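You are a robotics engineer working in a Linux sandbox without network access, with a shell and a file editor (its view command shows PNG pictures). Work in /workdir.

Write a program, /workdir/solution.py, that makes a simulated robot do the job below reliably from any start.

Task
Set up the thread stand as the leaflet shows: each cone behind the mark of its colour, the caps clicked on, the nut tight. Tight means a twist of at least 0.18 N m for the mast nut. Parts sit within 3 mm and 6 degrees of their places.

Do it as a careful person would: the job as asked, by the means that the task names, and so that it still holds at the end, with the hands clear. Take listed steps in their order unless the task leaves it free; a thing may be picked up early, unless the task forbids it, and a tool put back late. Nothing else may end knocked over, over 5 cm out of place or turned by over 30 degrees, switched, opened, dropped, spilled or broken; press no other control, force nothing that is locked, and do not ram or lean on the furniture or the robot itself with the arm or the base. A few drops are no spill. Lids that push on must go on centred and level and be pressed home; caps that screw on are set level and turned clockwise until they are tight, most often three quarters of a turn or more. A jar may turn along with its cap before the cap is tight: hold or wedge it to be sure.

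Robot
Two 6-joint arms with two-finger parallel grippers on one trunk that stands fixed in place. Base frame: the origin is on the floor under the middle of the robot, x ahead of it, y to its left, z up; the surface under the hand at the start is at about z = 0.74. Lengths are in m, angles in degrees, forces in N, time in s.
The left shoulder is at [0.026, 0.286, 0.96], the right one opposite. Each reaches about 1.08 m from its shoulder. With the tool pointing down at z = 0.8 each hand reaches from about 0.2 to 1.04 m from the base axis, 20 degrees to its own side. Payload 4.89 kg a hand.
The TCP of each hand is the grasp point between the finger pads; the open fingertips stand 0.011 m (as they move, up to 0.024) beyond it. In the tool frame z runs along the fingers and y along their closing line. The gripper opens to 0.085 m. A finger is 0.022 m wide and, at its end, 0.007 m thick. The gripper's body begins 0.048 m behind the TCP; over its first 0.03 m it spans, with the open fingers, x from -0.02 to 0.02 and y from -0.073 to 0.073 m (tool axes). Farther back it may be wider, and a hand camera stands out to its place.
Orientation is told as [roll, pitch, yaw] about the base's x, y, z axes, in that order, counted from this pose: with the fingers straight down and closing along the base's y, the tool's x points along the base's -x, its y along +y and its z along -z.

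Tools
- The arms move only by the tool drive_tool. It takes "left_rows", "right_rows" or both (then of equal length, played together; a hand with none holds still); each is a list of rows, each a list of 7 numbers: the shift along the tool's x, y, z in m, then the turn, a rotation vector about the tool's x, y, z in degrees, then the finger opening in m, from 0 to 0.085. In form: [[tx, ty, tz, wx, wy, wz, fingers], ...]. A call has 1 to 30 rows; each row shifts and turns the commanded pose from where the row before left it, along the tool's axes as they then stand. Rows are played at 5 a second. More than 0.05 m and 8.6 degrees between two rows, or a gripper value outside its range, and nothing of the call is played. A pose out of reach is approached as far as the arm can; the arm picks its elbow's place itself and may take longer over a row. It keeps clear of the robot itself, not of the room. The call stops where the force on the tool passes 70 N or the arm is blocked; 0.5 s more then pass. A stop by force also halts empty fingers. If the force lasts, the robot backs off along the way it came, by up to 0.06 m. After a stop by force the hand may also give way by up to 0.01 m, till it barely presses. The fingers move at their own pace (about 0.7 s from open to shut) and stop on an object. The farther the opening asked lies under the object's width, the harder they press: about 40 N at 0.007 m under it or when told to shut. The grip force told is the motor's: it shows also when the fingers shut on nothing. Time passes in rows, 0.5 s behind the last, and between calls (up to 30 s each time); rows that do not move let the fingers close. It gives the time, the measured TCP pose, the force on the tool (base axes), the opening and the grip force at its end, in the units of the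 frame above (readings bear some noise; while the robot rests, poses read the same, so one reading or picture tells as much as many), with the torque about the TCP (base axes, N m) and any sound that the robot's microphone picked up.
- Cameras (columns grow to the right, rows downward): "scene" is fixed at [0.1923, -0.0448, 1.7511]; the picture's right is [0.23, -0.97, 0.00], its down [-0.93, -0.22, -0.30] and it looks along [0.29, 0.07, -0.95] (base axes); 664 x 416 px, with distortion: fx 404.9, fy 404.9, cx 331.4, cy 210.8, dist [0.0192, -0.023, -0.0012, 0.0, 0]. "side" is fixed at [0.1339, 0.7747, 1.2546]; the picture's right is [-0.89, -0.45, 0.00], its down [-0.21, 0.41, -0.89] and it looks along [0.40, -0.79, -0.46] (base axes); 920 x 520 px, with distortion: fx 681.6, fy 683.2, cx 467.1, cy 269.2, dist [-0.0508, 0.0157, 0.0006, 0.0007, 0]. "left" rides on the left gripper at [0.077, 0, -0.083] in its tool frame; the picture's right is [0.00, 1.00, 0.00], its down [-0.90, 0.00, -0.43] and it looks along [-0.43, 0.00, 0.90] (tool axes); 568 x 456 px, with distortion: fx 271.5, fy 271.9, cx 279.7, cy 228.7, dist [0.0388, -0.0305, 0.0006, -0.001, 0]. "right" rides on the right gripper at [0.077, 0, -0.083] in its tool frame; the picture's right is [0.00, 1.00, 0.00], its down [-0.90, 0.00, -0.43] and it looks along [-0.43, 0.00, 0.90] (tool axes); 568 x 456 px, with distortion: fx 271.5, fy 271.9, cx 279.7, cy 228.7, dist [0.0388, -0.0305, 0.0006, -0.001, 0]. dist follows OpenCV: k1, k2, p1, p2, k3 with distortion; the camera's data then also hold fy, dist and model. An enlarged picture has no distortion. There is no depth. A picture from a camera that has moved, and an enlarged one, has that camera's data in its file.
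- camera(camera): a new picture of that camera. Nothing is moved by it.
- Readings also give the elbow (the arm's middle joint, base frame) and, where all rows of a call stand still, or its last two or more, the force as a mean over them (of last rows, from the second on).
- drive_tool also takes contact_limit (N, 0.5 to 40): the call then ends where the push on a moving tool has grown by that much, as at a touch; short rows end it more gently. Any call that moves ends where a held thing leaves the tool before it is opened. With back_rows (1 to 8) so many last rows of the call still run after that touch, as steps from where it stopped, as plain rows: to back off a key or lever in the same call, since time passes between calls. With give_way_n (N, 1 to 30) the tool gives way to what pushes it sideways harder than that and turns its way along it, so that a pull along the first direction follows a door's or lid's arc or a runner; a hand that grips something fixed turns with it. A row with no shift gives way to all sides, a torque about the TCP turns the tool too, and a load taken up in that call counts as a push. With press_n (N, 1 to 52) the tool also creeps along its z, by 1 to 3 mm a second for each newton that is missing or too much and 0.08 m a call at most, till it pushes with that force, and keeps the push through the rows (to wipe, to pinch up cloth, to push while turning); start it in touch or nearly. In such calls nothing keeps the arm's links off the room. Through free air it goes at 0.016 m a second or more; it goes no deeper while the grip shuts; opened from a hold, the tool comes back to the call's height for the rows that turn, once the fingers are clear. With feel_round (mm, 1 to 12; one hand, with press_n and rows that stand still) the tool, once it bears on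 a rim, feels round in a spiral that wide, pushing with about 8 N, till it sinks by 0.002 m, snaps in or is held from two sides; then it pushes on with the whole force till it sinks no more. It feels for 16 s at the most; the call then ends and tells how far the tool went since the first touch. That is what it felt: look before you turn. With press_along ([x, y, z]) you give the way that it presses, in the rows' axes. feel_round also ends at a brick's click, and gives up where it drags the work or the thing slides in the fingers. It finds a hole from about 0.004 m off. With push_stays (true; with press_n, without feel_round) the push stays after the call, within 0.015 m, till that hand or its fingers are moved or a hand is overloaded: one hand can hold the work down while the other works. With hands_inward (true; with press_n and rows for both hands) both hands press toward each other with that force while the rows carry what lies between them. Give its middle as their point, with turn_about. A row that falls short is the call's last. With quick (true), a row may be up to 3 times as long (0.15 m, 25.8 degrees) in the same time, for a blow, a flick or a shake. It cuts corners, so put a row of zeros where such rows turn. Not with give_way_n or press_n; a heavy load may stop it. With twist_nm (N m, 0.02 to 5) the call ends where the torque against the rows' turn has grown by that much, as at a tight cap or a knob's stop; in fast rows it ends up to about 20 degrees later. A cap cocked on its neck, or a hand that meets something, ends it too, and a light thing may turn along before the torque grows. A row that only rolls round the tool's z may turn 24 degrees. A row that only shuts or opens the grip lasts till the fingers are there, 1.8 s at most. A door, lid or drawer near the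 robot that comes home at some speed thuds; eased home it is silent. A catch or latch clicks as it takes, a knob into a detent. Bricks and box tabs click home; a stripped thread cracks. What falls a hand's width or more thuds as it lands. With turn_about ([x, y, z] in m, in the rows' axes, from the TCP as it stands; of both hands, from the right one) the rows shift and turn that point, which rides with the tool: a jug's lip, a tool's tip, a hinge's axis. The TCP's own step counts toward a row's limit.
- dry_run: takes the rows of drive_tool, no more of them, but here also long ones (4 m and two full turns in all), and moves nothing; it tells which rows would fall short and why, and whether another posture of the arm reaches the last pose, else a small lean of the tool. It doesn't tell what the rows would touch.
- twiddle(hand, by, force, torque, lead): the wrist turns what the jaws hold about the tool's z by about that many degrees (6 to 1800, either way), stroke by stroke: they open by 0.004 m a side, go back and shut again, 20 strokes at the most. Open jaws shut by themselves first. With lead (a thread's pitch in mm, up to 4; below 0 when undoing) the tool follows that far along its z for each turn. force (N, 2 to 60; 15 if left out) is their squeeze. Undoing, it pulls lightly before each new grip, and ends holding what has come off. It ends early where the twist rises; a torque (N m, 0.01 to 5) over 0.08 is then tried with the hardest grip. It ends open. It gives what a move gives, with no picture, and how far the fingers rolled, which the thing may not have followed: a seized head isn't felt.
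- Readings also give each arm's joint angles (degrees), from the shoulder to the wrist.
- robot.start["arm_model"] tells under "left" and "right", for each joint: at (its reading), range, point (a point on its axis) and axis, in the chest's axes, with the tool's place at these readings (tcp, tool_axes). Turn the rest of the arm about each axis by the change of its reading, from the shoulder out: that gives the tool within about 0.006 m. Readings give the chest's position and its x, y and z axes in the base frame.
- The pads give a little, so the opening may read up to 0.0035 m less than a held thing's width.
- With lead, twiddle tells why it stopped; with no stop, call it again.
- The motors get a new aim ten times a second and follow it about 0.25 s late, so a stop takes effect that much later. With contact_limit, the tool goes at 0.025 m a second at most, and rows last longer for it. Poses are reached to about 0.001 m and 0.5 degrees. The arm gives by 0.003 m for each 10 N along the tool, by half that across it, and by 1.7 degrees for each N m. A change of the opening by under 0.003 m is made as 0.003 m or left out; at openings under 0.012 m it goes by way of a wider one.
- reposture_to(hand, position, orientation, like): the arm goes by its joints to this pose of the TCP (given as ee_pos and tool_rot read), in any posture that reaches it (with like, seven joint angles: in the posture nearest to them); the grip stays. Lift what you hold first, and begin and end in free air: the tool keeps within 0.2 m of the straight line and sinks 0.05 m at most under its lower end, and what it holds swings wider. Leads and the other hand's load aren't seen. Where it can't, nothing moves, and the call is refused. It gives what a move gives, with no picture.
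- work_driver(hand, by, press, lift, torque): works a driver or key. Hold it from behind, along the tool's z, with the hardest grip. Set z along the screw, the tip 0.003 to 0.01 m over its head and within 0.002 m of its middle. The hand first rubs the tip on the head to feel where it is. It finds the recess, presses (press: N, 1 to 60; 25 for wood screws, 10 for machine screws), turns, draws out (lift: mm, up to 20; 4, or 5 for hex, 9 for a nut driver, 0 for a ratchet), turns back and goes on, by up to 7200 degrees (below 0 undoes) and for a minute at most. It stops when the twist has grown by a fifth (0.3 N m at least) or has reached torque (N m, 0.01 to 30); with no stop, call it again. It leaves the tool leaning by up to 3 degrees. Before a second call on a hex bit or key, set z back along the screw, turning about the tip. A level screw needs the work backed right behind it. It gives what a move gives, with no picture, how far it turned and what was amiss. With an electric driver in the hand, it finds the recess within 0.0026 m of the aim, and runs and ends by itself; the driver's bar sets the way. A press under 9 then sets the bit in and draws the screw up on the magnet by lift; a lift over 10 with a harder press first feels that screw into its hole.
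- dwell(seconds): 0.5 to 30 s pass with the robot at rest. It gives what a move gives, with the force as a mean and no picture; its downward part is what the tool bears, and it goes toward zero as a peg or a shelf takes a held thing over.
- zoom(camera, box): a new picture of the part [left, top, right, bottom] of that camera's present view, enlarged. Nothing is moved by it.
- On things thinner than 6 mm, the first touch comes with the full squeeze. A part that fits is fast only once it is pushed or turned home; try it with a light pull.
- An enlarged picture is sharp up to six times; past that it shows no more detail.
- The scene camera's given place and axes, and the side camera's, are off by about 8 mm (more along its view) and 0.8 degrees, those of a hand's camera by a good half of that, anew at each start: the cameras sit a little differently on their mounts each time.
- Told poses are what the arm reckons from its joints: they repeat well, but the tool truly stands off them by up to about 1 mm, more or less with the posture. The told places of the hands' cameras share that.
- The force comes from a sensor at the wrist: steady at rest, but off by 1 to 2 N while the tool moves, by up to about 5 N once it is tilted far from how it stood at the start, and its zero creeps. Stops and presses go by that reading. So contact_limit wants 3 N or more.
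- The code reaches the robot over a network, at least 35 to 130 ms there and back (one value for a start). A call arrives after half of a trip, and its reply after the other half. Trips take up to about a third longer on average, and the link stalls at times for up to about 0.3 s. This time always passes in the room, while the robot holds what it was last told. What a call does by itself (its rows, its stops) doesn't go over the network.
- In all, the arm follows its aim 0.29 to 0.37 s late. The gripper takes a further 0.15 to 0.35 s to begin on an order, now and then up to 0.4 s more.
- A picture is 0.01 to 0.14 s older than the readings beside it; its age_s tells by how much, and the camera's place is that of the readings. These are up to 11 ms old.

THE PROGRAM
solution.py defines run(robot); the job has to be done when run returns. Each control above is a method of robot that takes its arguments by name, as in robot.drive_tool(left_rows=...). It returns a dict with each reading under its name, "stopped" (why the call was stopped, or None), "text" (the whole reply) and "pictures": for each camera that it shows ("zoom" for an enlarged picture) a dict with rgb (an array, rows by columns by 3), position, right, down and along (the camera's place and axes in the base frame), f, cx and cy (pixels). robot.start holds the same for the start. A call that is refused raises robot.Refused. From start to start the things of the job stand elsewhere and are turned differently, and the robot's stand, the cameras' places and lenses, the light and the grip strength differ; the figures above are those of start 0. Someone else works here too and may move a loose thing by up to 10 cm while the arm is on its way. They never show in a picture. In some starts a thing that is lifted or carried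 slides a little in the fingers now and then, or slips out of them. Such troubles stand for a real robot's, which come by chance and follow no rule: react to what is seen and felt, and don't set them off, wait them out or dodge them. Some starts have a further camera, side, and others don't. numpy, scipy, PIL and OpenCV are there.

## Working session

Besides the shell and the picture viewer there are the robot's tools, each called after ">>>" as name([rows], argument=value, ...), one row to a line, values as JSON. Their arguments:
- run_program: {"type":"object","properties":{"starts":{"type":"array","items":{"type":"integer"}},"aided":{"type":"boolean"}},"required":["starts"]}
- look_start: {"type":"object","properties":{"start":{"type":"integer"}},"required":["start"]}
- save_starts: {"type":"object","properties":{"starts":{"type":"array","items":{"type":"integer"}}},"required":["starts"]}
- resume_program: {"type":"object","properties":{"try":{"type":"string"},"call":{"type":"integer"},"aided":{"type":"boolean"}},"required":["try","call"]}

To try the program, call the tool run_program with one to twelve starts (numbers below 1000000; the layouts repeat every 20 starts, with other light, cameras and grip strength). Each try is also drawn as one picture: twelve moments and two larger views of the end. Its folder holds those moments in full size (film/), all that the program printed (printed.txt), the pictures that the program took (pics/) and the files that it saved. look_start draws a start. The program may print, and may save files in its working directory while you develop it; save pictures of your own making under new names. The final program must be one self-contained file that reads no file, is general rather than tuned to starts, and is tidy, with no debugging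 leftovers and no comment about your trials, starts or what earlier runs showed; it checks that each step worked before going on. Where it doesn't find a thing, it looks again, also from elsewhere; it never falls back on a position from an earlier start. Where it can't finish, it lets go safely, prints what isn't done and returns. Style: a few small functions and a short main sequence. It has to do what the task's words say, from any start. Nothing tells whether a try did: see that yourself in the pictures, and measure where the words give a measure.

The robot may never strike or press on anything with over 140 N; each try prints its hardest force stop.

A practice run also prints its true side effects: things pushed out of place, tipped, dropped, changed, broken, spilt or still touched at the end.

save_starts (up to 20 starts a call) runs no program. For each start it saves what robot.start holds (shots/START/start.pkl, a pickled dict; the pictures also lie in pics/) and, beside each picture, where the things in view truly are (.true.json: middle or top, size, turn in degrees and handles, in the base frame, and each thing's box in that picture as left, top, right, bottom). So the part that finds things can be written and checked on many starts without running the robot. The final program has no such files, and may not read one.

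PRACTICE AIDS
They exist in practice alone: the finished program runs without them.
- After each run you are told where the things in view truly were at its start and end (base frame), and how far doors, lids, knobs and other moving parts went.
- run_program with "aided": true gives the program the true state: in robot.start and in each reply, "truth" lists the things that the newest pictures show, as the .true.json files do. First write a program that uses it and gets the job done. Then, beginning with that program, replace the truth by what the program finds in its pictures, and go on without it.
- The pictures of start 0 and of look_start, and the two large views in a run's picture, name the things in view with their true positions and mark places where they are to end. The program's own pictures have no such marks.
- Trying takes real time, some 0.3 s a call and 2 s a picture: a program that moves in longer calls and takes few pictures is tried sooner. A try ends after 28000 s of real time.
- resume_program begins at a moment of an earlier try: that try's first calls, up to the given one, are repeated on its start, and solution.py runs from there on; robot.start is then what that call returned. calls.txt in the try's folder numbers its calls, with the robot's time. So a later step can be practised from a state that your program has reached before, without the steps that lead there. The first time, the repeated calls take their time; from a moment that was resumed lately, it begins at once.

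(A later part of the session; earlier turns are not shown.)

```bash
cd /workdir && cat dev/c_vision.py dev/d_arm.py
```

```text
# ---------------------------------------------------------------- pictures

class View:
    """A picture of the camera that sits at `mount` on the tool; `blockers` are (solids, pose) pairs in its way."""

    def __init__(self, picture, tool, mount, mount_error=np.eye(4), blockers=()):
        self.rgb = picture["rgb"]
        self.size = np.array(self.rgb.shape[1::-1])
        self.focal = np.array([picture["f"], picture.get("fy", picture["f"])])
        self.centre = np.array([picture["cx"], picture["cy"]]) - 0.5
        self.dist = np.array(picture.get("dist", np.zeros(5)), float)
        self.told = frame(carry(tool, mount))
        self.told[:3, :3] = Rotation.from_matrix(np.array([picture[k] for k in ("right", "down", "along")]).T).as_matrix()
        self.pose = self.told @ mount_error
        self.tool, self.blockers = tool, list(blockers)

    @property
    def eye(self):
        return self.pose[:3, 3]

    def pixels(self, in_camera):
        depth = np.maximum(in_camera[..., 2], 0.005)
        x, y = in_camera[..., 0] / depth, in_camera[..., 1] / depth
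        r = np.minimum(x * x + y * y, 2.2)
        k1, k2, p1, p2, _ = self.dist
        scale = 1 + k1 * r + k2 * r * r + 2 * p1 * y + 2 * p2 * x
        return np.stack([x * scale + p2 * r, y * scale + p1 * r], -1) * self.focal + self.centre

    def project(self, points):
        return self.pixels(carry(inv(self.pose), points))

    def hit(self, pixels, z):
        """Where the pixels' rays meet the level plane at z."""
        flat = (np.reshape(pixels, (-1, 1, 2)) - self.centre) / self.focal
        flat = cv2.undistortPoints(flat, np.eye(3), self.dist)[:, 0]
        rays = np.c_[flat, np.ones(len(flat))] @ self.pose[:3, :3].T
        return self.eye + rays * (z - self.eye[2]) / np.minimum(rays[:, 2:], -1e-3)

    def inside(self, pixels, margin=0):
        return ((pixels >= margin) & (pixels <= self.size - 1 - margin)).all(-1)

    def silhouette(self, solids, pose, blank=()):
        mask = np.zeros(self.rgb.shape[:2], np.uint8)
        shapes = [(carry(inv(self.pose) @ pose, solid.corners()), solid not in blank) for solid in solids]
        for points, filled in sorted(shapes, key=lambda shape: -np.linalg.norm(shape[0].mean(0))):
            if points[:, 2].min() > 0.02:
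                cv2.fillConvexPoly(mask, cv2.convexHull(np.int32(self.pixels(points) * 8)), int(filled), shift=3)
        return mask

    def patch(self, kind, pose):
        """Where the part would show its colour."""
        return self.silhouette(kind.solids, pose, kind.blank)

    @cached_property
    def clear(self):
        """The pixels that no blocker covers."""
        covered = sum(self.silhouette(*blocker) for blocker in self.blockers)
        return cv2.dilate(covered, np.ones((9, 9), np.uint8)) == 0

    @cached_property
    def tones(self):
        """Log brightness, red over green and green over blue, each against the bare table near by."""
        log = np.log(cv2.GaussianBlur(np.float32(self.rgb), (0, 0), 0.8) + 8)
        tones = np.dstack([log.mean(2), log[..., 0] - log[..., 1], log[..., 1] - log[..., 2]])
        small = tones[::4, ::4]
        spots = self.hit(np.stack(np.mgrid[:self.size[1]:4, :self.size[0]:4][::-1], -1), TABLE_GUESS).reshape(small.shape)
        brownish = (small[..., 1:].sum(2) > 0.08) & (small[..., 0] > 4.2)
        likely = brownish & (np.abs(spots[..., 0] - 0.58) < 0.26) & (np.abs(spots[..., 1]) < 0.6)
        table = usual = np.median(small[likely] if likely.sum() > 200 else small.reshape(-1, 3), axis=0)
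        for slack in (1.3, 1, 1):
            bare = np.float32((np.abs(small - table) < slack * np.array([0.22, 0.05, 0.05])).all(2))[..., None]
            blurred = cv2.GaussianBlur(np.dstack([small * bare, bare]), (0, 0), 7)
            table = (blurred[..., :3] + 0.003 * usual) / (blurred[..., 3:] + 0.003)
        return tones - cv2.resize(table, tuple(map(int, self.size)))

    @cached_property
    def colours(self):
        light, red, yellow = np.moveaxis(self.tones, -1, 0)
        warm = red + yellow
        plain = (np.abs(red + 0.1) < 0.2) & (np.abs(yellow + 0.13) < 0.22)
        masks = dict(white=plain & (light > -0.06) & (warm - 0.25 * np.minimum(light, 0.3) < -0.14),
                     dark=plain & ((light < -0.05) & (warm < -0.15) | (light < -0.33) & (warm < -0.02)),
                     red=(red > 0.33) & (yellow < 0.15),
                     orange=(yellow > 0.13) & (red > -0.03) & (red < 0.5) & (warm > 0.22),
                     wood=(yellow > 0.06) & (np.abs(red) < 0.2),
                     table=(np.abs(light) < 0.25) & (np.abs(red) < 0.07) & (np.abs(yellow) < 0.06),
                     yellow=(yellow > 0.25) & (red > -0.25) & (red < 0.1),
                     green=(red < -0.27) & (yellow > 0.03),
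                     teal=(red < -0.35) & (yellow < 0.03) & (yellow > -0.32),
                     blue=(red < -0.25) & (yellow < -0.33))
        masks.update(grey=masks["white"] | masks["dark"], mark=np.any([masks[colour] for colour in THREAD_COLOURS], axis=0))
        return {name: mask & self.clear for name, mask in masks.items()}

    def sample(self, mask, points):
        """The mask's value at the points, and whether they are in sight."""
        pixels = np.round(self.project(points)).astype(int)
        u, v = np.moveaxis(np.clip(pixels, 0, self.size - 1), -1, 0)
        seen = self.inside(pixels) & self.clear[v, u]
        return mask[v, u] & seen, seen

    def shows(self, kind, pose):
        return self.sample(self.clear, carry(pose, corners(kind.solids)))[1].mean() > 0.9

    def blobs(self, colour, least=8, within=True):
        """The pixels of each patch of that colour."""
        count, labels, stats, _ = cv2.connectedComponentsWithStats(np.uint8(self.colours[colour] & within))
        return [np.argwhere(labels[y:y + h, x:x + w] == i)[:, ::-1] + (x, y)
                for i, (x, y, w, h, area) in enumerate(stats) if i and area >= least]


# ---------------------------------------------------------------- finding things by colour

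def agreement(views, probes, poses):
    """For each pose, how well its probes (colour, points, weight) land on their colours."""
    score = 0
    for colour, points, weight in probes:
        spots = points @ poses[:, :3, :3].transpose(0, 2, 1) + poses[:, None, :3, 3]
        hits, seen = np.sum([view.sample(view.colours[colour], spots) for view in views], axis=(0, 3))
        score = score + weight * hits / np.maximum(seen, 0.8 * len(points))
    return score


def slide(views, probes, pose, span, swing=0):
    """(score, pose): the best pose within `span` and `swing` degrees of the given one, on its level."""
    for shrink in (1, 1 / 3, 1 / 9):
        steps = np.linspace(-1, 1, 7) * shrink
        spins = [turned(pose, UP * angle) for angle in (steps * swing if swing else [0])]
        poses = np.repeat(spins, 49, axis=0)
        offsets = np.tile(list(itertools.product(steps, steps)), (len(spins), 1))
        poses[:, :2, 3] += offsets * span
        scores = agreement(views, probes, poses)
        best = np.argmax(scores - 1e-3 * np.linalg.norm(offsets, axis=1))
        pose = poses[best]
    return scores[best], pose


def best_of(views, probes, poses, span, swing):
    """(score, pose): the likeliest of the poses, refined."""
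    seeds = np.argsort(-agreement(views, probes, np.array(poses)))[:4]
    return max((slide(views, probes, poses[i], span, swing) for i in seeds), key=lambda found: found[0])


def outline_probes(view, kind, pose, height):
    """Probes within and just round the outline that the part would show; None if it would be out of sight."""
    body = view.patch(kind, pose)
    thin, thick = (cv2.getStructuringElement(cv2.MORPH_ELLIPSE, (n, n)) for n in (3, 9))
    probes = []
    for mask, weight in ((cv2.erode(body, thin), 1), (cv2.dilate(body, thick) - cv2.dilate(body, thin), -1)):
        pixels = cv2.findNonZero(mask)
        if pixels is None:
            return None
        pixels = pixels[np.random.default_rng(0).integers(len(pixels), size=120)]
        probes.append((kind.colour, carry(inv(pose), view.hit(pixels, height)), weight))
    return probes


def long_axis(points):
    """Heading along which the points spread most."""
    along = np.linalg.eigh(np.cov(points[:, :2].T))[1][:, 1]
    return np.degrees(np.arctan2(along[1], along[0]))


def spot(view, kind, floor, least=0.76):
    """(score, pose) of each part of that kind that stands upright on the level `floor` in a wide picture."""
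    found, height = [], floor + middle(kind)[2]
    for blob in view.blobs(kind.colour):
        spots = view.hit(blob, height)
        pose = frame([*spots.mean(0)[:2], floor], UP * (long_axis(spots) if kind.period else 0))
        if not in_work_area(pose) or not 0.35 < len(blob) / max(view.silhouette(kind.solids, pose).sum(), 1) < 2.2:
            continue
        for span in (0.02, 0.008, 0.003):
            probes = outline_probes(view, kind, pose, height)
            score, pose = slide([view], probes, pose, span, span * 400 if kind.period else 0) if probes else (0, pose)
        if score > least and view.shows(kind, pose):
            found.append((score, pose))
    return found


def attitudes(kind, along):
    """For each tilt at which a dropped part may come to rest, its turns about its middle; `along` is a likely heading."""
    for lean in (0, kind.lying - 20, kind.lying, kind.lying + 18, 180) if kind.lying else (0, 16):
        swings = range(0, 360, 15 if kind.period or lean % 180 else 360)
        yield [frame(turn=UP * (along + swing)) @ frame(turn=(0, lean, 0)) @ frame(-middle(kind), UP * spin)
               for swing in swings for spin in ((0, 90) if kind.period else (0,))]


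def overlay(view, kind, pose, blob, within):
    """(overlap, pose): the pose moved on its level until the part's patch lies on the blob."""
    height = hub(kind, pose)[2, 3]
    spot, miss = view.hit(blob.mean(0), height)[0], hub(kind, pose)[:3, 3]
    for _ in range(3):
        pose = shifted(pose, spot - miss)
        patch = view.patch(kind, pose) & within
        moments = cv2.moments(patch, True)
        miss = view.hit(np.array([moments["m10"], moments["m01"]]) / moments["m00"], height)[0] if moments["m00"] else spot
    common = patch[blob[:, 1], blob[:, 0]].sum()
    return common / (len(blob) + moments["m00"] - common), pose


def distinct(finds, count):
    """The best few (score, pose) pairs that are turned well apart."""
    kept = []
    for score, pose in sorted(finds, key=lambda found: -found[0]):
        if all(np.linalg.norm(turn_of(inv(pose) @ other)) > 60 for _, other in kept):
            kept.append((score, pose))
    return kept[:count]


def spot_tumbled(view, kind, floor, known):
    """For each patch of the part's colour that the known things don't explain, the likeliest (overlap, pose) pairs."""
    covered = sum(view.silhouette(*thing) for thing in known)
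    within = view.clear & (cv2.dilate(covered, np.ones((3, 3), np.uint8)) == 0)
    for blob in view.blobs(kind.colour, 30, within):
        spots = view.hit(blob, floor + 0.01)
        place = frame([*spots.mean(0)[:2], floor])
        if in_work_area(place) and on_table(view, place) and 0.2 < len(blob) / max(view.silhouette(kind.solids, place).sum(), 1) < 6:
            groups = [[overlay(view, kind, stood(kind, pose, floor), blob, within) for pose in poses]
                      for poses in attitudes(kind, long_axis(spots))]
            likely = sorted((found for group in groups for found in distinct(group, 4 if kind.period else 2)), key=lambda found: -found[0])
            if likely[0][0] > 0.45 and view.shows(kind, likely[0][1]):
                yield [found for found in likely if found[0] > 0.6 * likely[0][0]]


def on_table(view, pose):
    bare, seen = view.sample(view.colours["table"], carry(pose, circle(0, 0, 0.05, 0)[:, :3]))
    return bare.sum() > 0.3 * seen.sum()


def in_work_area(pose):
    return 0.2 < pose[0, 3] < 1.0 and abs(pose[1, 3]) < 0.68


def slab_points(xs, ys):
    return MM * np.array([(x, y, SLAB_TOP) for x in xs for y in ys])


def stand_probes(colours=("mark",) * 4):
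    prints = [(colour, slab_points(x + np.arange(-16, 17, 8), MARK_Y + np.array([-4, 0, 4])), 0.15) for colour, x in zip(colours, PIN_X)]
    gaps = slab_points([x + d for x in PIN_X for d in (-25, 25)] + [0], MARK_Y + np.array([-4, 4]))
    bare = slab_points([-154, -87, -20, 20, 87, 154], [-18, 36])
    return prints + [("white", gaps, 0.25), ("white", bare, 0.15)]


def spot_stand(view, floor, *hunches):
    """(score, pose) of the empty stand, from any two of its marks; its white slab tells which way it faces."""
    blobs = [blob for colour in THREAD_COLOURS for blob in view.blobs(colour, 20)]
    spots = [view.hit(blob, floor + SLAB_TOP * MM) for blob in blobs]
    marks = [points.mean(0) for points in spots if 0.005 < np.linalg.norm(points.std(0)) < 0.018]
    poses = list(hunches)
    for (a, b), (xa, xb) in itertools.product(itertools.permutations(marks, 2), itertools.combinations(PIN_X, 2)):
        if abs(np.linalg.norm(b - a) - (xb - xa) * MM) < 0.014:
            pose = frame([*(a + b)[:2] / 2, floor], UP * np.degrees(np.arctan2(*(b - a)[1::-1])))
            poses.append(pose @ frame([-(xa + xb) / 2 * MM, -MARK_Y * MM, 0]))
    return best_of([view], stand_probes(), poses, 0.009, 2) if poses else (0, None)


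def spot_moved_stand(view, stand, colours):
    """(score, pose) of the stand within 12 cm of where it stood."""
    shifts = np.array([frame([x, y, 0]) for x in np.arange(-0.12, 0.121, 0.012) for y in np.arange(-0.12, 0.121, 0.008)])
    poses = stand @ shifts[:, None] @ np.array([frame(turn=UP * yaw) for yaw in range(-36, 37, 4)])
    return best_of([view], stand_probes(colours), poses.reshape(-1, 4, 4), 0.009, 2)


def mark_colours(views, stand):
    """The colour of the mark before each pin."""
    votes = [[sum(view.sample(view.colours[colour], carry(stand, slab_points(x + np.arange(-14, 15, 4), [MARK_Y])))[0].sum()
                  for view in views) for colour in THREAD_COLOURS] for x in PIN_X]
    order = max(itertools.permutations(range(4)), key=lambda order: sum(votes[i][c] for i, c in enumerate(order)))
    return [THREAD_COLOURS[c] for c in order]


def spot_leaflet(views, floor):
    """(score, pose) of the big white sheet that leans behind the parts."""
    def on_leaflet(ys, zs):
        return carry(LEAFLET_LEAN, [(0, y, z) for y in ys for z in zs])

    half, across, up = LEAFLET[0].half[1], np.linspace(-0.2, 0.2, 15), np.linspace(0.01, 0.2, 7)
    within = np.vstack([on_leaflet(across, [0.006, 0.012, 0.1, 0.19]), on_leaflet([0.008 - half, half - 0.008], up)])
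    beside = np.vstack([np.c_[np.full(15, -0.012), across, np.zeros(15)], on_leaflet([-0.012 - half, half + 0.012], up)])
    probes = [("white", within, 1), ("white", beside, -1)]
    poses = [frame([x, y, floor], UP * yaw) for x in np.arange(0.5, 1.0, 0.02)
             for y in np.arange(-0.4, 0.41, 0.04) for yaw in range(-40, 41, 8)]
    return best_of(views, probes, poses, 0.03, 6)


# ---------------------------------------------------------------- measuring things by their edges

def visible_edges(view, kind, pose, others):
    """The part's edge points and tangents (in its own frame) that the view should show."""
    edges = np.vstack([shape.edges(carry(inv(pose), view.eye)) for shape in kind.solids + kind.lines])
    edges = edges[view.inside(view.project(carry(pose, edges[:, :3])), 4)]
    for solids, place in [(kind.solids, pose), *view.blockers, *others] if kind.solids else []:
        edges = edges[~hidden(carry(pose, edges[:, :3]), view.eye, solids, place)]
    return edges


def edge_pixels(view, edges, pose):
    """Where the edge points fall in the picture, their normals there, and how many pixels a millimetre spans."""
    points = carry(pose, edges[:, :3])
    pixels = view.project(points)
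    normals = unit(view.project(points + 1e-4 * edges[:, 3:] @ pose[:3, :3].T) - pixels)[:, ::-1] * (-1, 1)
    return pixels, normals, MM * view.focal[0] / np.linalg.norm(points.mean(0) - view.eye)


def contrast(view, pixels, normals, blur):
    """How sharply the picture changes along the normals, at the given blur."""
    image = cv2.GaussianBlur(np.sqrt(np.float32(view.rgb) + 4), (0, 0), blur)
    ahead, behind = (cv2.remap(image, np.float32(pixels + side * blur / 2 * normals), None, cv2.INTER_LINEAR,
                               borderMode=cv2.BORDER_REPLICATE) for side in (1, -1))
    return np.linalg.norm(ahead - behind, axis=2)


def match_edges(view, edges, pose, reach):
    """Pairs the edge points with the picture's edges within `reach` mm: points, pixels, normals and the reach in pixels."""
    pixels, normals, scale = edge_pixels(view, edges, pose)
    reach = max(2.0, reach * scale)
    steps = np.linspace(-1.1, 1.1, 23) * reach
    slope = contrast(view, pixels + normals * steps[:, None, None], normals, np.clip(reach / 8, 0.9, 3))
    before, here, after = slope[:-2], slope[1:-1], slope[2:]
    merit = np.sqrt(here) * np.exp(-(steps[1:-1, None] / reach) ** 2) * (here >= before) * (here > after) * (here > 0.09)
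    best = merit.argmax(0), np.arange(len(pixels))
    bend = np.minimum(before[best] - 2 * here[best] + after[best], -1e-6)
    offsets = steps[1 + best[0]] + 0.1 * reach * (before[best] - after[best]) / (2 * bend)
    found = merit[best] > 0
    return edges[found, :3], (pixels + normals * offsets[:, None])[found], normals[found], reach


def weights(view, kind, pose, pixels, normals):
    """Edges within the part's outline or in glare count little: they may not show."""
    u, v = np.clip(np.int32(pixels + normals * np.array([-5, 5])[:, None, None]), 0, view.size - 1).T
    inner = view.silhouette(kind.solids, pose)[v, u].all(1)
    return np.where(inner | (view.rgb[v, u] > 240).all((1, 2)), 0.2, 1)


def fit(view, kind, guess, spread, others=(), pivot=None):
    """The part's pose by its edges, and the share of them that match.

    `spread` is the doubt in the guess along and about the axes of the frame `pivot`, or else its own (mm, degrees)."""
    pivot = guess if pivot is None else pivot
    on_pivot = inv(pivot) @ guess

    def pose_at(change):
        return pivot @ frame(change[:3] * spread[:3] * MM, change[3:] * spread[3:]) @ on_pivot

    def slopes(measure):
        return np.stack([(measure(change + step) - measure(change)) / 0.01 for step in np.eye(6) * 0.01], -1)

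    change, draw = np.zeros(6), np.random.default_rng(0)
    for width, blur in ((1.2, 0.7), (0.4, 0.4)):
        edges = visible_edges(view, kind, pose_at(change), others)
        if len(edges) < 16:
            return guess, 0
        pixels, normals, scale = edge_pixels(view, edges, pose_at(change))
        trials = np.vstack([np.zeros(6), draw.normal(0, width, (900, 6))])
        moves = np.moveaxis(slopes(lambda at: view.project(carry(pose_at(at), edges[:, :3]))) @ trials.T, -1, 0)
        merit = np.sqrt(contrast(view, pixels + moves, normals, max(blur * scale, 1))).mean(1)
        change = change + trials[np.argmax(merit * (1 - 0.004 * ((change + trials) ** 2).sum(1)))]
    edges = visible_edges(view, kind, pose_at(change), others)
    for reach in (1.6, 1.2, 0.8, 0.5, 0.4):
        points, pixels, normals, limit = match_edges(view, edges, pose_at(change), reach) if len(edges) else [[]] * 4
        if len(points) < 12:
            return guess, 0

        def misses(at):
            return ((view.project(carry(pose_at(at), points)) - pixels) * normals).sum(1) / limit

        slope = slopes(misses)
        for _ in range(4):
            miss = misses(change)
            weighted = slope.T * (600 / len(miss) / (1 + (3 * miss) ** 2) ** 2)
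            change = change - np.linalg.solve(weighted @ slope + np.eye(6), weighted @ miss + change)
    pose = pose_at(change)
    matched = weights(view, kind, pose, pixels, normals)[np.abs(misses(change)) < 0.7]
    return pose, matched.sum() / weights(view, kind, pose, *edge_pixels(view, edges, pose)[:2]).sum()


def solve_mount(views, stands, pads):
    """The hand camera's mount error and the stand's pose that explain where each view alone put the stand and the pads."""
    on_stand = np.vstack([slab_points(PIN_X, [MARK_Y]), MM * np.array([(x, PIN_Y, z) for x in PIN_X for z in (SLAB_TOP, 90)])])
    on_pads = corners([Box(22, 90, -20, 5)])[:8 if pads else 0]
    seen = [view.project(np.vstack([carry(stand, on_stand), carry(pad, on_pads)]))
            for view, stand, pad in zip(views, stands, pads or stands)]
    start = frame([*stands[0][:2, 3], TABLE_GUESS], UP * heading(stands[0]))
    doubt = np.array([5, 5, 5, 0.6, 0.6, 0.6, 30, 30, 0.25, 10])

    def unpack(x):
        return frame(x[:3] * MM, x[3:6]), start @ frame(x[6:9] * MM, UP * x[9])

    def misses(x):
        error, stand = unpack(x)
        points = [carry(inv(view.told @ error), np.vstack([carry(stand, on_stand), carry(view.tool, on_pads)])) for view in views]
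        return np.concatenate([(view.pixels(here) - pixels)[view.inside(pixels)].ravel() for view, here, pixels in zip(views, points, seen)])

    x = least_squares(lambda x: np.r_[misses(x), x / doubt], np.zeros(10), loss="soft_l1", f_scale=0.5).x
    return *unpack(x), np.sqrt(np.mean(misses(x) ** 2))


def calibration(views, stands):
    """Mount error, stand and miss in pixels, from views of the stand with the fingers wide open."""
    stands = [fit(view, STAND, stand, (3, 3, 5, 0.8, 0.8, 1))[0] for view, stand in zip(views, stands)]
    pads = None
    for _ in range(3):
        error, stand, miss = solve_mount(views, stands, pads)
        for view in views:
            view.pose = view.told @ error
        stands = [fit(view, STAND, stand, (1, 1, 1, 0.3, 0.3, 0.4))[0] for view in views]
        pads = [fit(view, OPEN_PADS, view.tool, (1, 1, 1, 0.2, 0.2, 0.2))[0] for view in views]
    return solve_mount(views, stands, pads)


# ---------------------------------------------------------------- the arms

class Setback(Exception):
    """Something went wrong that may be tried again."""


DOWN = np.diag([-1.0, 1, -1, 1])
WIDE_OPEN, MOST_YAW, NEAREST = 0.085, 118, 0.23


def tool_pose(position, yaw=0, lean=0):
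    """Fingers down; a lean lays the hand over toward its yaw and so raises the camera."""
    return frame(position, UP * yaw) @ frame(turn=(0, lean, 0)) @ DOWN


def yaw_of(tool):
    return heading(tool @ DOWN)


def rows_between(start, goal, opening, stride):
    """Rows of drive_tool for a straight move; the wrist never turns through the back."""
    turns = np.array([turn_of(start @ DOWN), turn_of(goal @ DOWN)])
    count = int(max(np.linalg.norm(goal[:3, 3] - start[:3, 3]) / 0.045, np.linalg.norm(turns[1] - turns[0]) / 8) / stride) + 1
    poses = [frame((1 - t) * start[:3, 3] + t * goal[:3, 3], (1 - t) * turns[0] + t * turns[1]) @ DOWN
             for t in np.linspace(0, 1, count + 1)]
    steps = [inv(a) @ b for a, b in zip(poses, poses[1:])]
    return [[*step[:3, 3].tolist(), *turn_of(step).tolist(), float(opening)] for step in steps]


class Arm:
    """One arm with its gripper and its camera."""

    def __init__(self, robot, name, side):
        self.robot, self.name, self.side = robot, name, side
        self.shoulder = np.array([0.06, side * 0.42, 0.96])
        self.read(robot.start)
        self.opening = WIDE_OPEN
        picture = robot.start["pictures"][name]
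        self.lens = View(picture, self.pose, carry(inv(self.pose), picture["position"]))
        self.mount, self.mount_error = inv(self.pose) @ self.lens.told, np.eye(4)
        self.kind = self.held = None
        self.clicked = False

    def read(self, reply):
        self.pose = frame(reply[self.name + "_ee_pos"])
        self.pose[:3, :3] = Rotation.from_euler("xyz", reply[self.name + "_tool_rot"], degrees=True).as_matrix() @ DOWN[:3, :3]
        self.gap = min(reply[self.name + "_finger_gap"], WIDE_OPEN)
        self.reply = reply

    def wrist_joints(self, tool):
        """Where the wrist's three joints would lie, from the hand inward."""
        last = carry(tool, [0, 0, -WRIST])
        across = unit(np.cross(UP, last - self.shoulder))
        second = last - 0.1 * unit(np.cross(tool[:3, 2], across))
        return last, second, second + 0.127 * self.side * across

    def overreach(self, tool):
        """How far the pose lies too far out or too near the trunk, and the level way back into reach."""
        last, second, _ = np.array(self.wrist_joints(tool)) - self.shoulder
        beyond = np.linalg.norm(second[:2]) - np.sqrt(max(0.805 ** 2 - second[2] ** 2, 0))
        within, outward = NEAREST - np.linalg.norm(last[:2]), unit(last * (1, 1, 0))
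        return (beyond, -outward) if beyond > within else (within, outward)

    def pulled_in(self, tool):
        beyond, inward = self.overreach(tool)
        return shifted(tool, max(beyond, 0) * inward)

    def reaches(self, *goals):
        """Whether the arm can go through the poses."""
        return (all(self.overreach(goal)[0] < 0.03 for goal in goals) and
                "fall short" not in self.robot.dry_run(**{self.name + "_rows": self.rows(*goals, stride=6)})["text"])

    def bulk(self, tool, opening):
        """Points all over the gripper and the wrist's joints at that pose."""
        return np.vstack([carry(tool, gripper_skin(opening))] + [joint + WRIST_JOINT for joint in self.wrist_joints(tool)[1:]])

    def play(self, rows, **options):
        """Plays rows and tells why they were stopped, if they were."""
        for first in range(0, len(rows), 30):
            self.read(self.robot.drive_tool(**{self.name + "_rows": rows[first:first + 30]}, **options))
            sounds = " ".join(line for line in self.reply["text"].splitlines() if line.startswith("heard"))
            self.clicked |= "snap" in sounds or "click" in sounds
            if self.reply["stopped"]:
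                break
        return self.reply["stopped"]

    def still(self, count):
        return [[0.0] * 6 + [float(self.opening)]] * count

    def rows(self, *goals, stride=1):
        return [row for a, b in zip((self.pose, *goals), goals) for row in rows_between(a, b, self.opening, stride)]

    def move(self, *goals):
        """Goes through the poses, in free air."""
        for way in (goals, goals[-1:], goals[-1:]):
            stopped = self.play(self.rows(*way) + self.still(2))
            self.check_hold()
            miss = np.linalg.norm(self.pose[:3, 3] - goals[-1][:3, 3])
            stopped = stopped or np.linalg.norm(self.reply[self.name + "_force"]) > 15
            if stopped or miss < 0.0025:
                break
        if stopped or miss > 0.006:
            raise Setback(f"the {self.name} arm was held up")

    def feel_to(self, goal, touch):
        """Goes slowly to the pose and tells whether a push of `touch` newtons ended that early."""
        stopped = self.play(self.rows(goal), contact_limit=touch)
        self.check_hold()
        return bool(stopped)

    def lower(self, depth, touch):
        return self.feel_to(raised(self.pose, -depth), touch)

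    def rise(self, height):
        self.move(self.pulled_in(raised(self.pose, max(height - self.pose[2, 3], 0))))

    def press(self, force, rows=5, **options):
        self.play(self.still(rows), press_n=force, press_along=(-self.pose[2, :3]).tolist(), **options)
        self.check_hold()

    def roll(self, angle, lead=0, **options):
        """Turns the hand clockwise, sinking by `lead` a turn."""
        count = int(abs(angle) / 23.5) + 1
        return self.play([[0, 0, lead * angle / 360 / count, 0, 0, float(angle / count), self.opening]] * count, **options)

    def twist(self):
        return self.reply[self.name + "_ft_torque"][2]

    def fingers(self, opening):
        self.opening = float(np.clip(opening, 0, WIDE_OPEN))
        self.play(self.still(1))

    def check_hold(self):
        if self.kind and self.gap < self.opening + 1.5 * MM:
            name, self.kind, self.held = self.kind.name, None, None
            raise Setback(f"the {name} left the fingers")

    def hang(self, tool):
        """How far the fingers, or what they hold, would stand below the TCP at that pose."""
        points = np.vstack([[0, 0, 0.03], carry(self.held, corners(self.kind.solids))]) if self.kind else [[0, 0, 0.03]]
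        return max(0.03, tool[2, 3] - carry(tool, points)[:, 2].min())

    def view(self, picture, load=()):
        return View(picture, self.pose, self.mount[:3, 3], self.mount_error, [(gripper(self.gap), self.pose), *load])

    def load(self):
        return [(self.kind.solids, self.pose @ self.held)] if self.kind else []

    def look(self):
        return self.view(self.robot.camera(camera=self.name)["pictures"][self.name], self.load())

    def zoom(self, points):
        """An enlarged picture round the points."""
        wide = self.lens
        pixels = wide.pixels(carry(inv(self.pose @ self.mount @ self.mount_error), points))
        half = wide.size / 2 * np.clip(((np.ptp(pixels, axis=0) + 30) / wide.size).max(), 0.17, 1)
        centre = np.clip((pixels.min(0) + pixels.max(0)) / 2, half, wide.size - half)
        box = [int(round(edge)) for edge in (*(centre - half), *(centre + half))]
        return self.view(self.robot.zoom(camera=self.name, box=box)["pictures"]["zoom"])
```

```bash
cd /workdir && cat dev/e_bench.py
```

```text
# ---------------------------------------------------------------- what is where

Part = namedtuple("Part", "kind pose score doubt")
LOOSE_KINDS = [*CONES.values(), CUSHION, HOLDER, CAP, RACK, BAR, NUT]
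RACK_SPACE = [Box(110, 56, 0, 24), Box(86, 22, 0, 120)]
ELBOW_ROOM = 16 * MM
FOOTPRINT = np.vstack([circle(0, 0, radius, 0.005)[:, :3] for radius in np.arange(0.005, 0.06, 0.01)])
FUNNEL = np.vstack([circle(0, 0, radius, radius / 2 - 0.025, 90)[:, :3] for radius in np.arange(0.06, 0.2, 0.015)])


def centre(part):
    return hub(part.kind, part.pose)


class Bench:
    """All that is known of the table: the stand, the leaflet, the loose parts and those fitted so far."""

    def __init__(self):
        self.table, self.stand, self.leaflet, self.colours = TABLE_GUESS, None, None, None
        self.loose, self.fitted, self.places, self.doubtful = [], [], [], []
        self.surveys = 0
        self.begin_step()

    def begin_step(self):
        """stray: the kind that may have tumbled; fitter: the arm that has led it onto its mate; tries: (arm, place) pairs."""
        self.stray, self.fitter, self.tries = None, None, []

    def on_stand(self):
        return [(kind.solids, self.stand @ seat) for kind, seat in self.fitted]

    def fixtures(self, *stand_solids):
        return self.on_stand() + [(stand_solids, self.stand), (LEAFLET, self.leaflet @ LEAFLET_LEAN)]

    def spaces(self, parts):
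        return [(RACK_SPACE if part.kind is RACK else part.kind.solids, part.pose) for part in parts]

    def top(self):
        """The height that a carried thing has to clear."""
        return max([self.table + PIN_TOP * MM] + [carry(pose, corners(solids))[:, 2].max() for solids, pose in self.on_stand()])

    def crowding(self, clouds, but=None):
        """For each cloud of points, how badly it intrudes on the room round other things (square millimetres)."""
        things = self.spaces(part for part in self.loose if part is not but) + self.fixtures(*STAND.solids, SLAB)
        points, owners = np.vstack(clouds), np.repeat(np.arange(len(clouds)), [len(cloud) for cloud in clouds])
        total = np.zeros(len(clouds))
        for solids, pose in things:
            bounds = carry(pose, corners(solids))
            near = np.flatnonzero(points[:, 2] < bounds[:, 2].max() + ELBOW_ROOM)
            for axis in (0, 1):
                near = near[np.abs(points[near, axis] - bounds[:, axis].mean()) < np.ptp(bounds[:, axis]) + ELBOW_ROOM]
            for group in [[solid] for solid in solids] if pose is self.stand else [solids]:
                worst = np.zeros(len(clouds))
                np.maximum.at(worst, owners[near], ELBOW_ROOM - distance(group, pose, points[near]))
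                total += (worst / MM) ** 2
        return total

    def taken(self, view, kind, pose):
        """Whether a find is really a drawing on the leaflet, a piece of the stand or a piece of a cone."""
        cones = [part for part in self.loose if part.kind in CONES.values() and kind not in CONES.values()]
        return any(view.sample(view.silhouette(*cover), pose[:3, 3] + UP * 0.005)[0] for cover in self.spaces(cones) + self.fixtures(SLAB))

    def gone(self, view, part):
        """Whether the view shows that the part's colour has left its place."""
        probes = outline_probes(view, part.kind, part.pose, centre(part)[2, 3])
        if probes is None or not view.inside(view.project(carry(part.pose, corners(part.kind.solids)))).all():
            return False
        spots = carry(part.pose, probes[0][1])
        bare, seen = view.sample(view.colours["table"], spots)
        return seen.mean() > 0.7 and bare.sum() > 0.6 * seen.sum()

    def sight_stand(self, view, guess):
        """Measures the stand near the guess and tells whether it is there."""
        stand, share = fit(view, STAND, guess, (2, 2, 0.3, 0.02, 0.02, 1), self.on_stand())
        if share > 0.55:
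            self.stand = stand
        return share > 0.55

    def follow_stand(self, view):
        """Finds the stand anew if the view shows it better elsewhere."""
        known = slide([view], stand_probes(self.colours), self.stand, 0.006, 1)[0]
        if known < 0.7:
            score, stand = spot_moved_stand(view, self.stand, self.colours)
            if score > max(known + 0.2, 0.6):
                self.sight_stand(view, stand)

    def strays(self, view):
        """For each part of the stray kind in a wide picture, the (score, pose) pairs of how it may stand or lie."""
        if self.stray is None:
            return []
        lookalikes = [SLAB] if self.stray.colour in ("white", "grey") else MARKS
        known = self.spaces(part for part in self.loose if part.kind is not self.stray) + self.fixtures(*STAND.solids, *lookalikes)
        return list(spot_tumbled(view, self.stray, self.table, known))

    def note(self, view, kind, score, pose):
        """Keeps a find, unless the same part has been seen better."""
        part = Part(kind, pose, score, apart(pose, view.pose) + 0.3 * view.eye[2])
        rivals = [other for other in self.loose if other.kind is kind and apart(centre(other), centre(part)) < 0.024]
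        if all(part.doubt - part.score < other.doubt - other.score for other in rivals):
            self.forget(*rivals)
            self.loose.append(part)

    def observe(self, view):
        """Brings the loose parts and the stand up to date with a wide picture."""
        self.follow_stand(view)
        self.loose = [part._replace(doubt=part.doubt + 0.02) for part in self.loose if not self.gone(view, part)]
        for kind in LOOSE_KINDS:
            for score, pose in spot(view, kind, self.table):
                if not self.taken(view, kind, pose):
                    self.note(view, kind, score, pose)
        for likely in self.strays(view):
            self.note(view, self.stray, *likely[0])

    def forget(self, *parts):
        self.loose = [other for other in self.loose if not any(other is part for part in parts)]

    def free_places(self, arms):
        """The roomiest places near the hands that lie well within the arms' reach."""
        tools = [tool_pose(place + UP * 0.1) for place in self.places]
        strain = np.array([max(arm.overreach(tool)[0] for arm in arms) for tool in tools])
        way = np.array([min(apart(arm.pose, tool) for arm in arms) for tool in tools])
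        near, around = (self.crowding([place + points for place in self.places]) for points in (FOOTPRINT, FUNNEL))
        return self.places[np.argsort(30 * near + around + 20000 * np.maximum(strain + 0.08, 0) + 100 * way)[:8]]


def park(arm):
    aside = tool_pose([0.42, arm.side * 0.48, 1.1])
    if np.abs(arm.pose - aside).max() > 0.02:
        arm.rise(1.05)
        arm.opening = WIDE_OPEN
        arm.move(aside)


def overview(arm, bench):
    """Wide pictures of the arm's side of the table and of its middle, from other places each time."""
    views, shift = [], 0.04 * np.sin(bench.surveys * np.array([2.1, 1.3, 0]))
    for x, y, lean in ((0.42, 0.33, 10), (0.62, 0.32, 0), (0.8, 0.34, 0), (0.62, 0, 0), (0.45, 0, 0)):
        arm.move(tool_pose(shift + (x, arm.side * y, 1.1), 0, lean))
        views.append(arm.look())
    return views


def calibrate(arm, stand):
    """Looks at the stand from five sides to learn how the camera sits on the hand; gives the stand's pose and the views."""
    views = []
    for yaw, lean in ((0, 0), (-80, 0), (-40, 22), (40, 22), (80, 0)):
        target = carry(stand, [0, 0, SLAB_TOP * MM])
        tool = turned(tool_pose((0, 0, 0), yaw), lean * np.cross(unit((target - arm.shoulder) * (1, 1, 0)), UP))
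        sight = carry(tool, [-0.3, 0, 0.95])
        arm.move(arm.pulled_in(shifted(tool, target + sight * 0.29 / sight[2] - carry(tool, arm.mount[:3, 3]))))
        views.append(arm.look())
    arm.mount_error, stand, miss = calibration(views, [spot_stand(view, TABLE_GUESS, stand)[1] for view in views])
    if miss > 0.8:
        raise Setback("the views of the stand disagree")
    return stand, views


def grid_within(points, z):
    """Places that are surely on the table, since things stand on all sides of them."""
    (near, right, _), (far, left, _) = np.min(points, axis=0), np.max(points, axis=0)
    return np.array([(x, y, z) for x in np.linspace(near + 0.06, far - 0.05, 14) for y in np.linspace(right, left, 30)])


def get_bearings(arms, bench, attempt):
    """Surveys the table with both hands and calibrates their cameras."""
    overviews, close_views, heights, bench.surveys = [], [], [], attempt
    for arm in arms:
        park(arm)
    for arm in arms:
        views = overview(arm, bench)
        score, stand = max((spot_stand(view, TABLE_GUESS) for view in views), key=lambda found: found[0])
        if score < 0.5:
            raise Setback("the stand was not found")
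        bench.stand, close = calibrate(arm, stand)
        park(arm)
        for view in views:
            view.pose = view.told @ arm.mount_error
        overviews, close_views, heights = overviews + views, close, heights + [bench.stand[2, 3]]
    bench.table = np.mean(heights)
    bench.colours = mark_colours(close_views, bench.stand)
    bench.leaflet = spot_leaflet(overviews, bench.table)[1]
    for view in overviews:
        bench.observe(view)
    bench.places = grid_within([pose[:3, 3] for pose in (bench.stand, *(part.pose for part in bench.loose))], bench.table)


def search(arms, bench, kind):
    """Looks the table over again with both hands, also for parts of that kind that have tumbled."""
    bench.stray, bench.surveys = kind, bench.surveys + 1
    for arm in arms:
        park(arm)
    for arm in arms:
        for view in overview(arm, bench):
            bench.observe(view)
        park(arm)


def find_stand(arm, bench):
    """Looks down from several sides for a stand that has been moved."""
    for x, y in ((0.07, 0), (0.07, -0.12), (0.07, 0.12), (-0.03, 0), (0.17, 0)):
        arm.rise(1.1)
        arm.move(arm.pulled_in(tool_pose([bench.stand[0, 3] + x, bench.stand[1, 3] + y, 1.1])))
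        view = arm.look()
        bench.follow_stand(view)
        if bench.sight_stand(view, bench.stand):
            return
```

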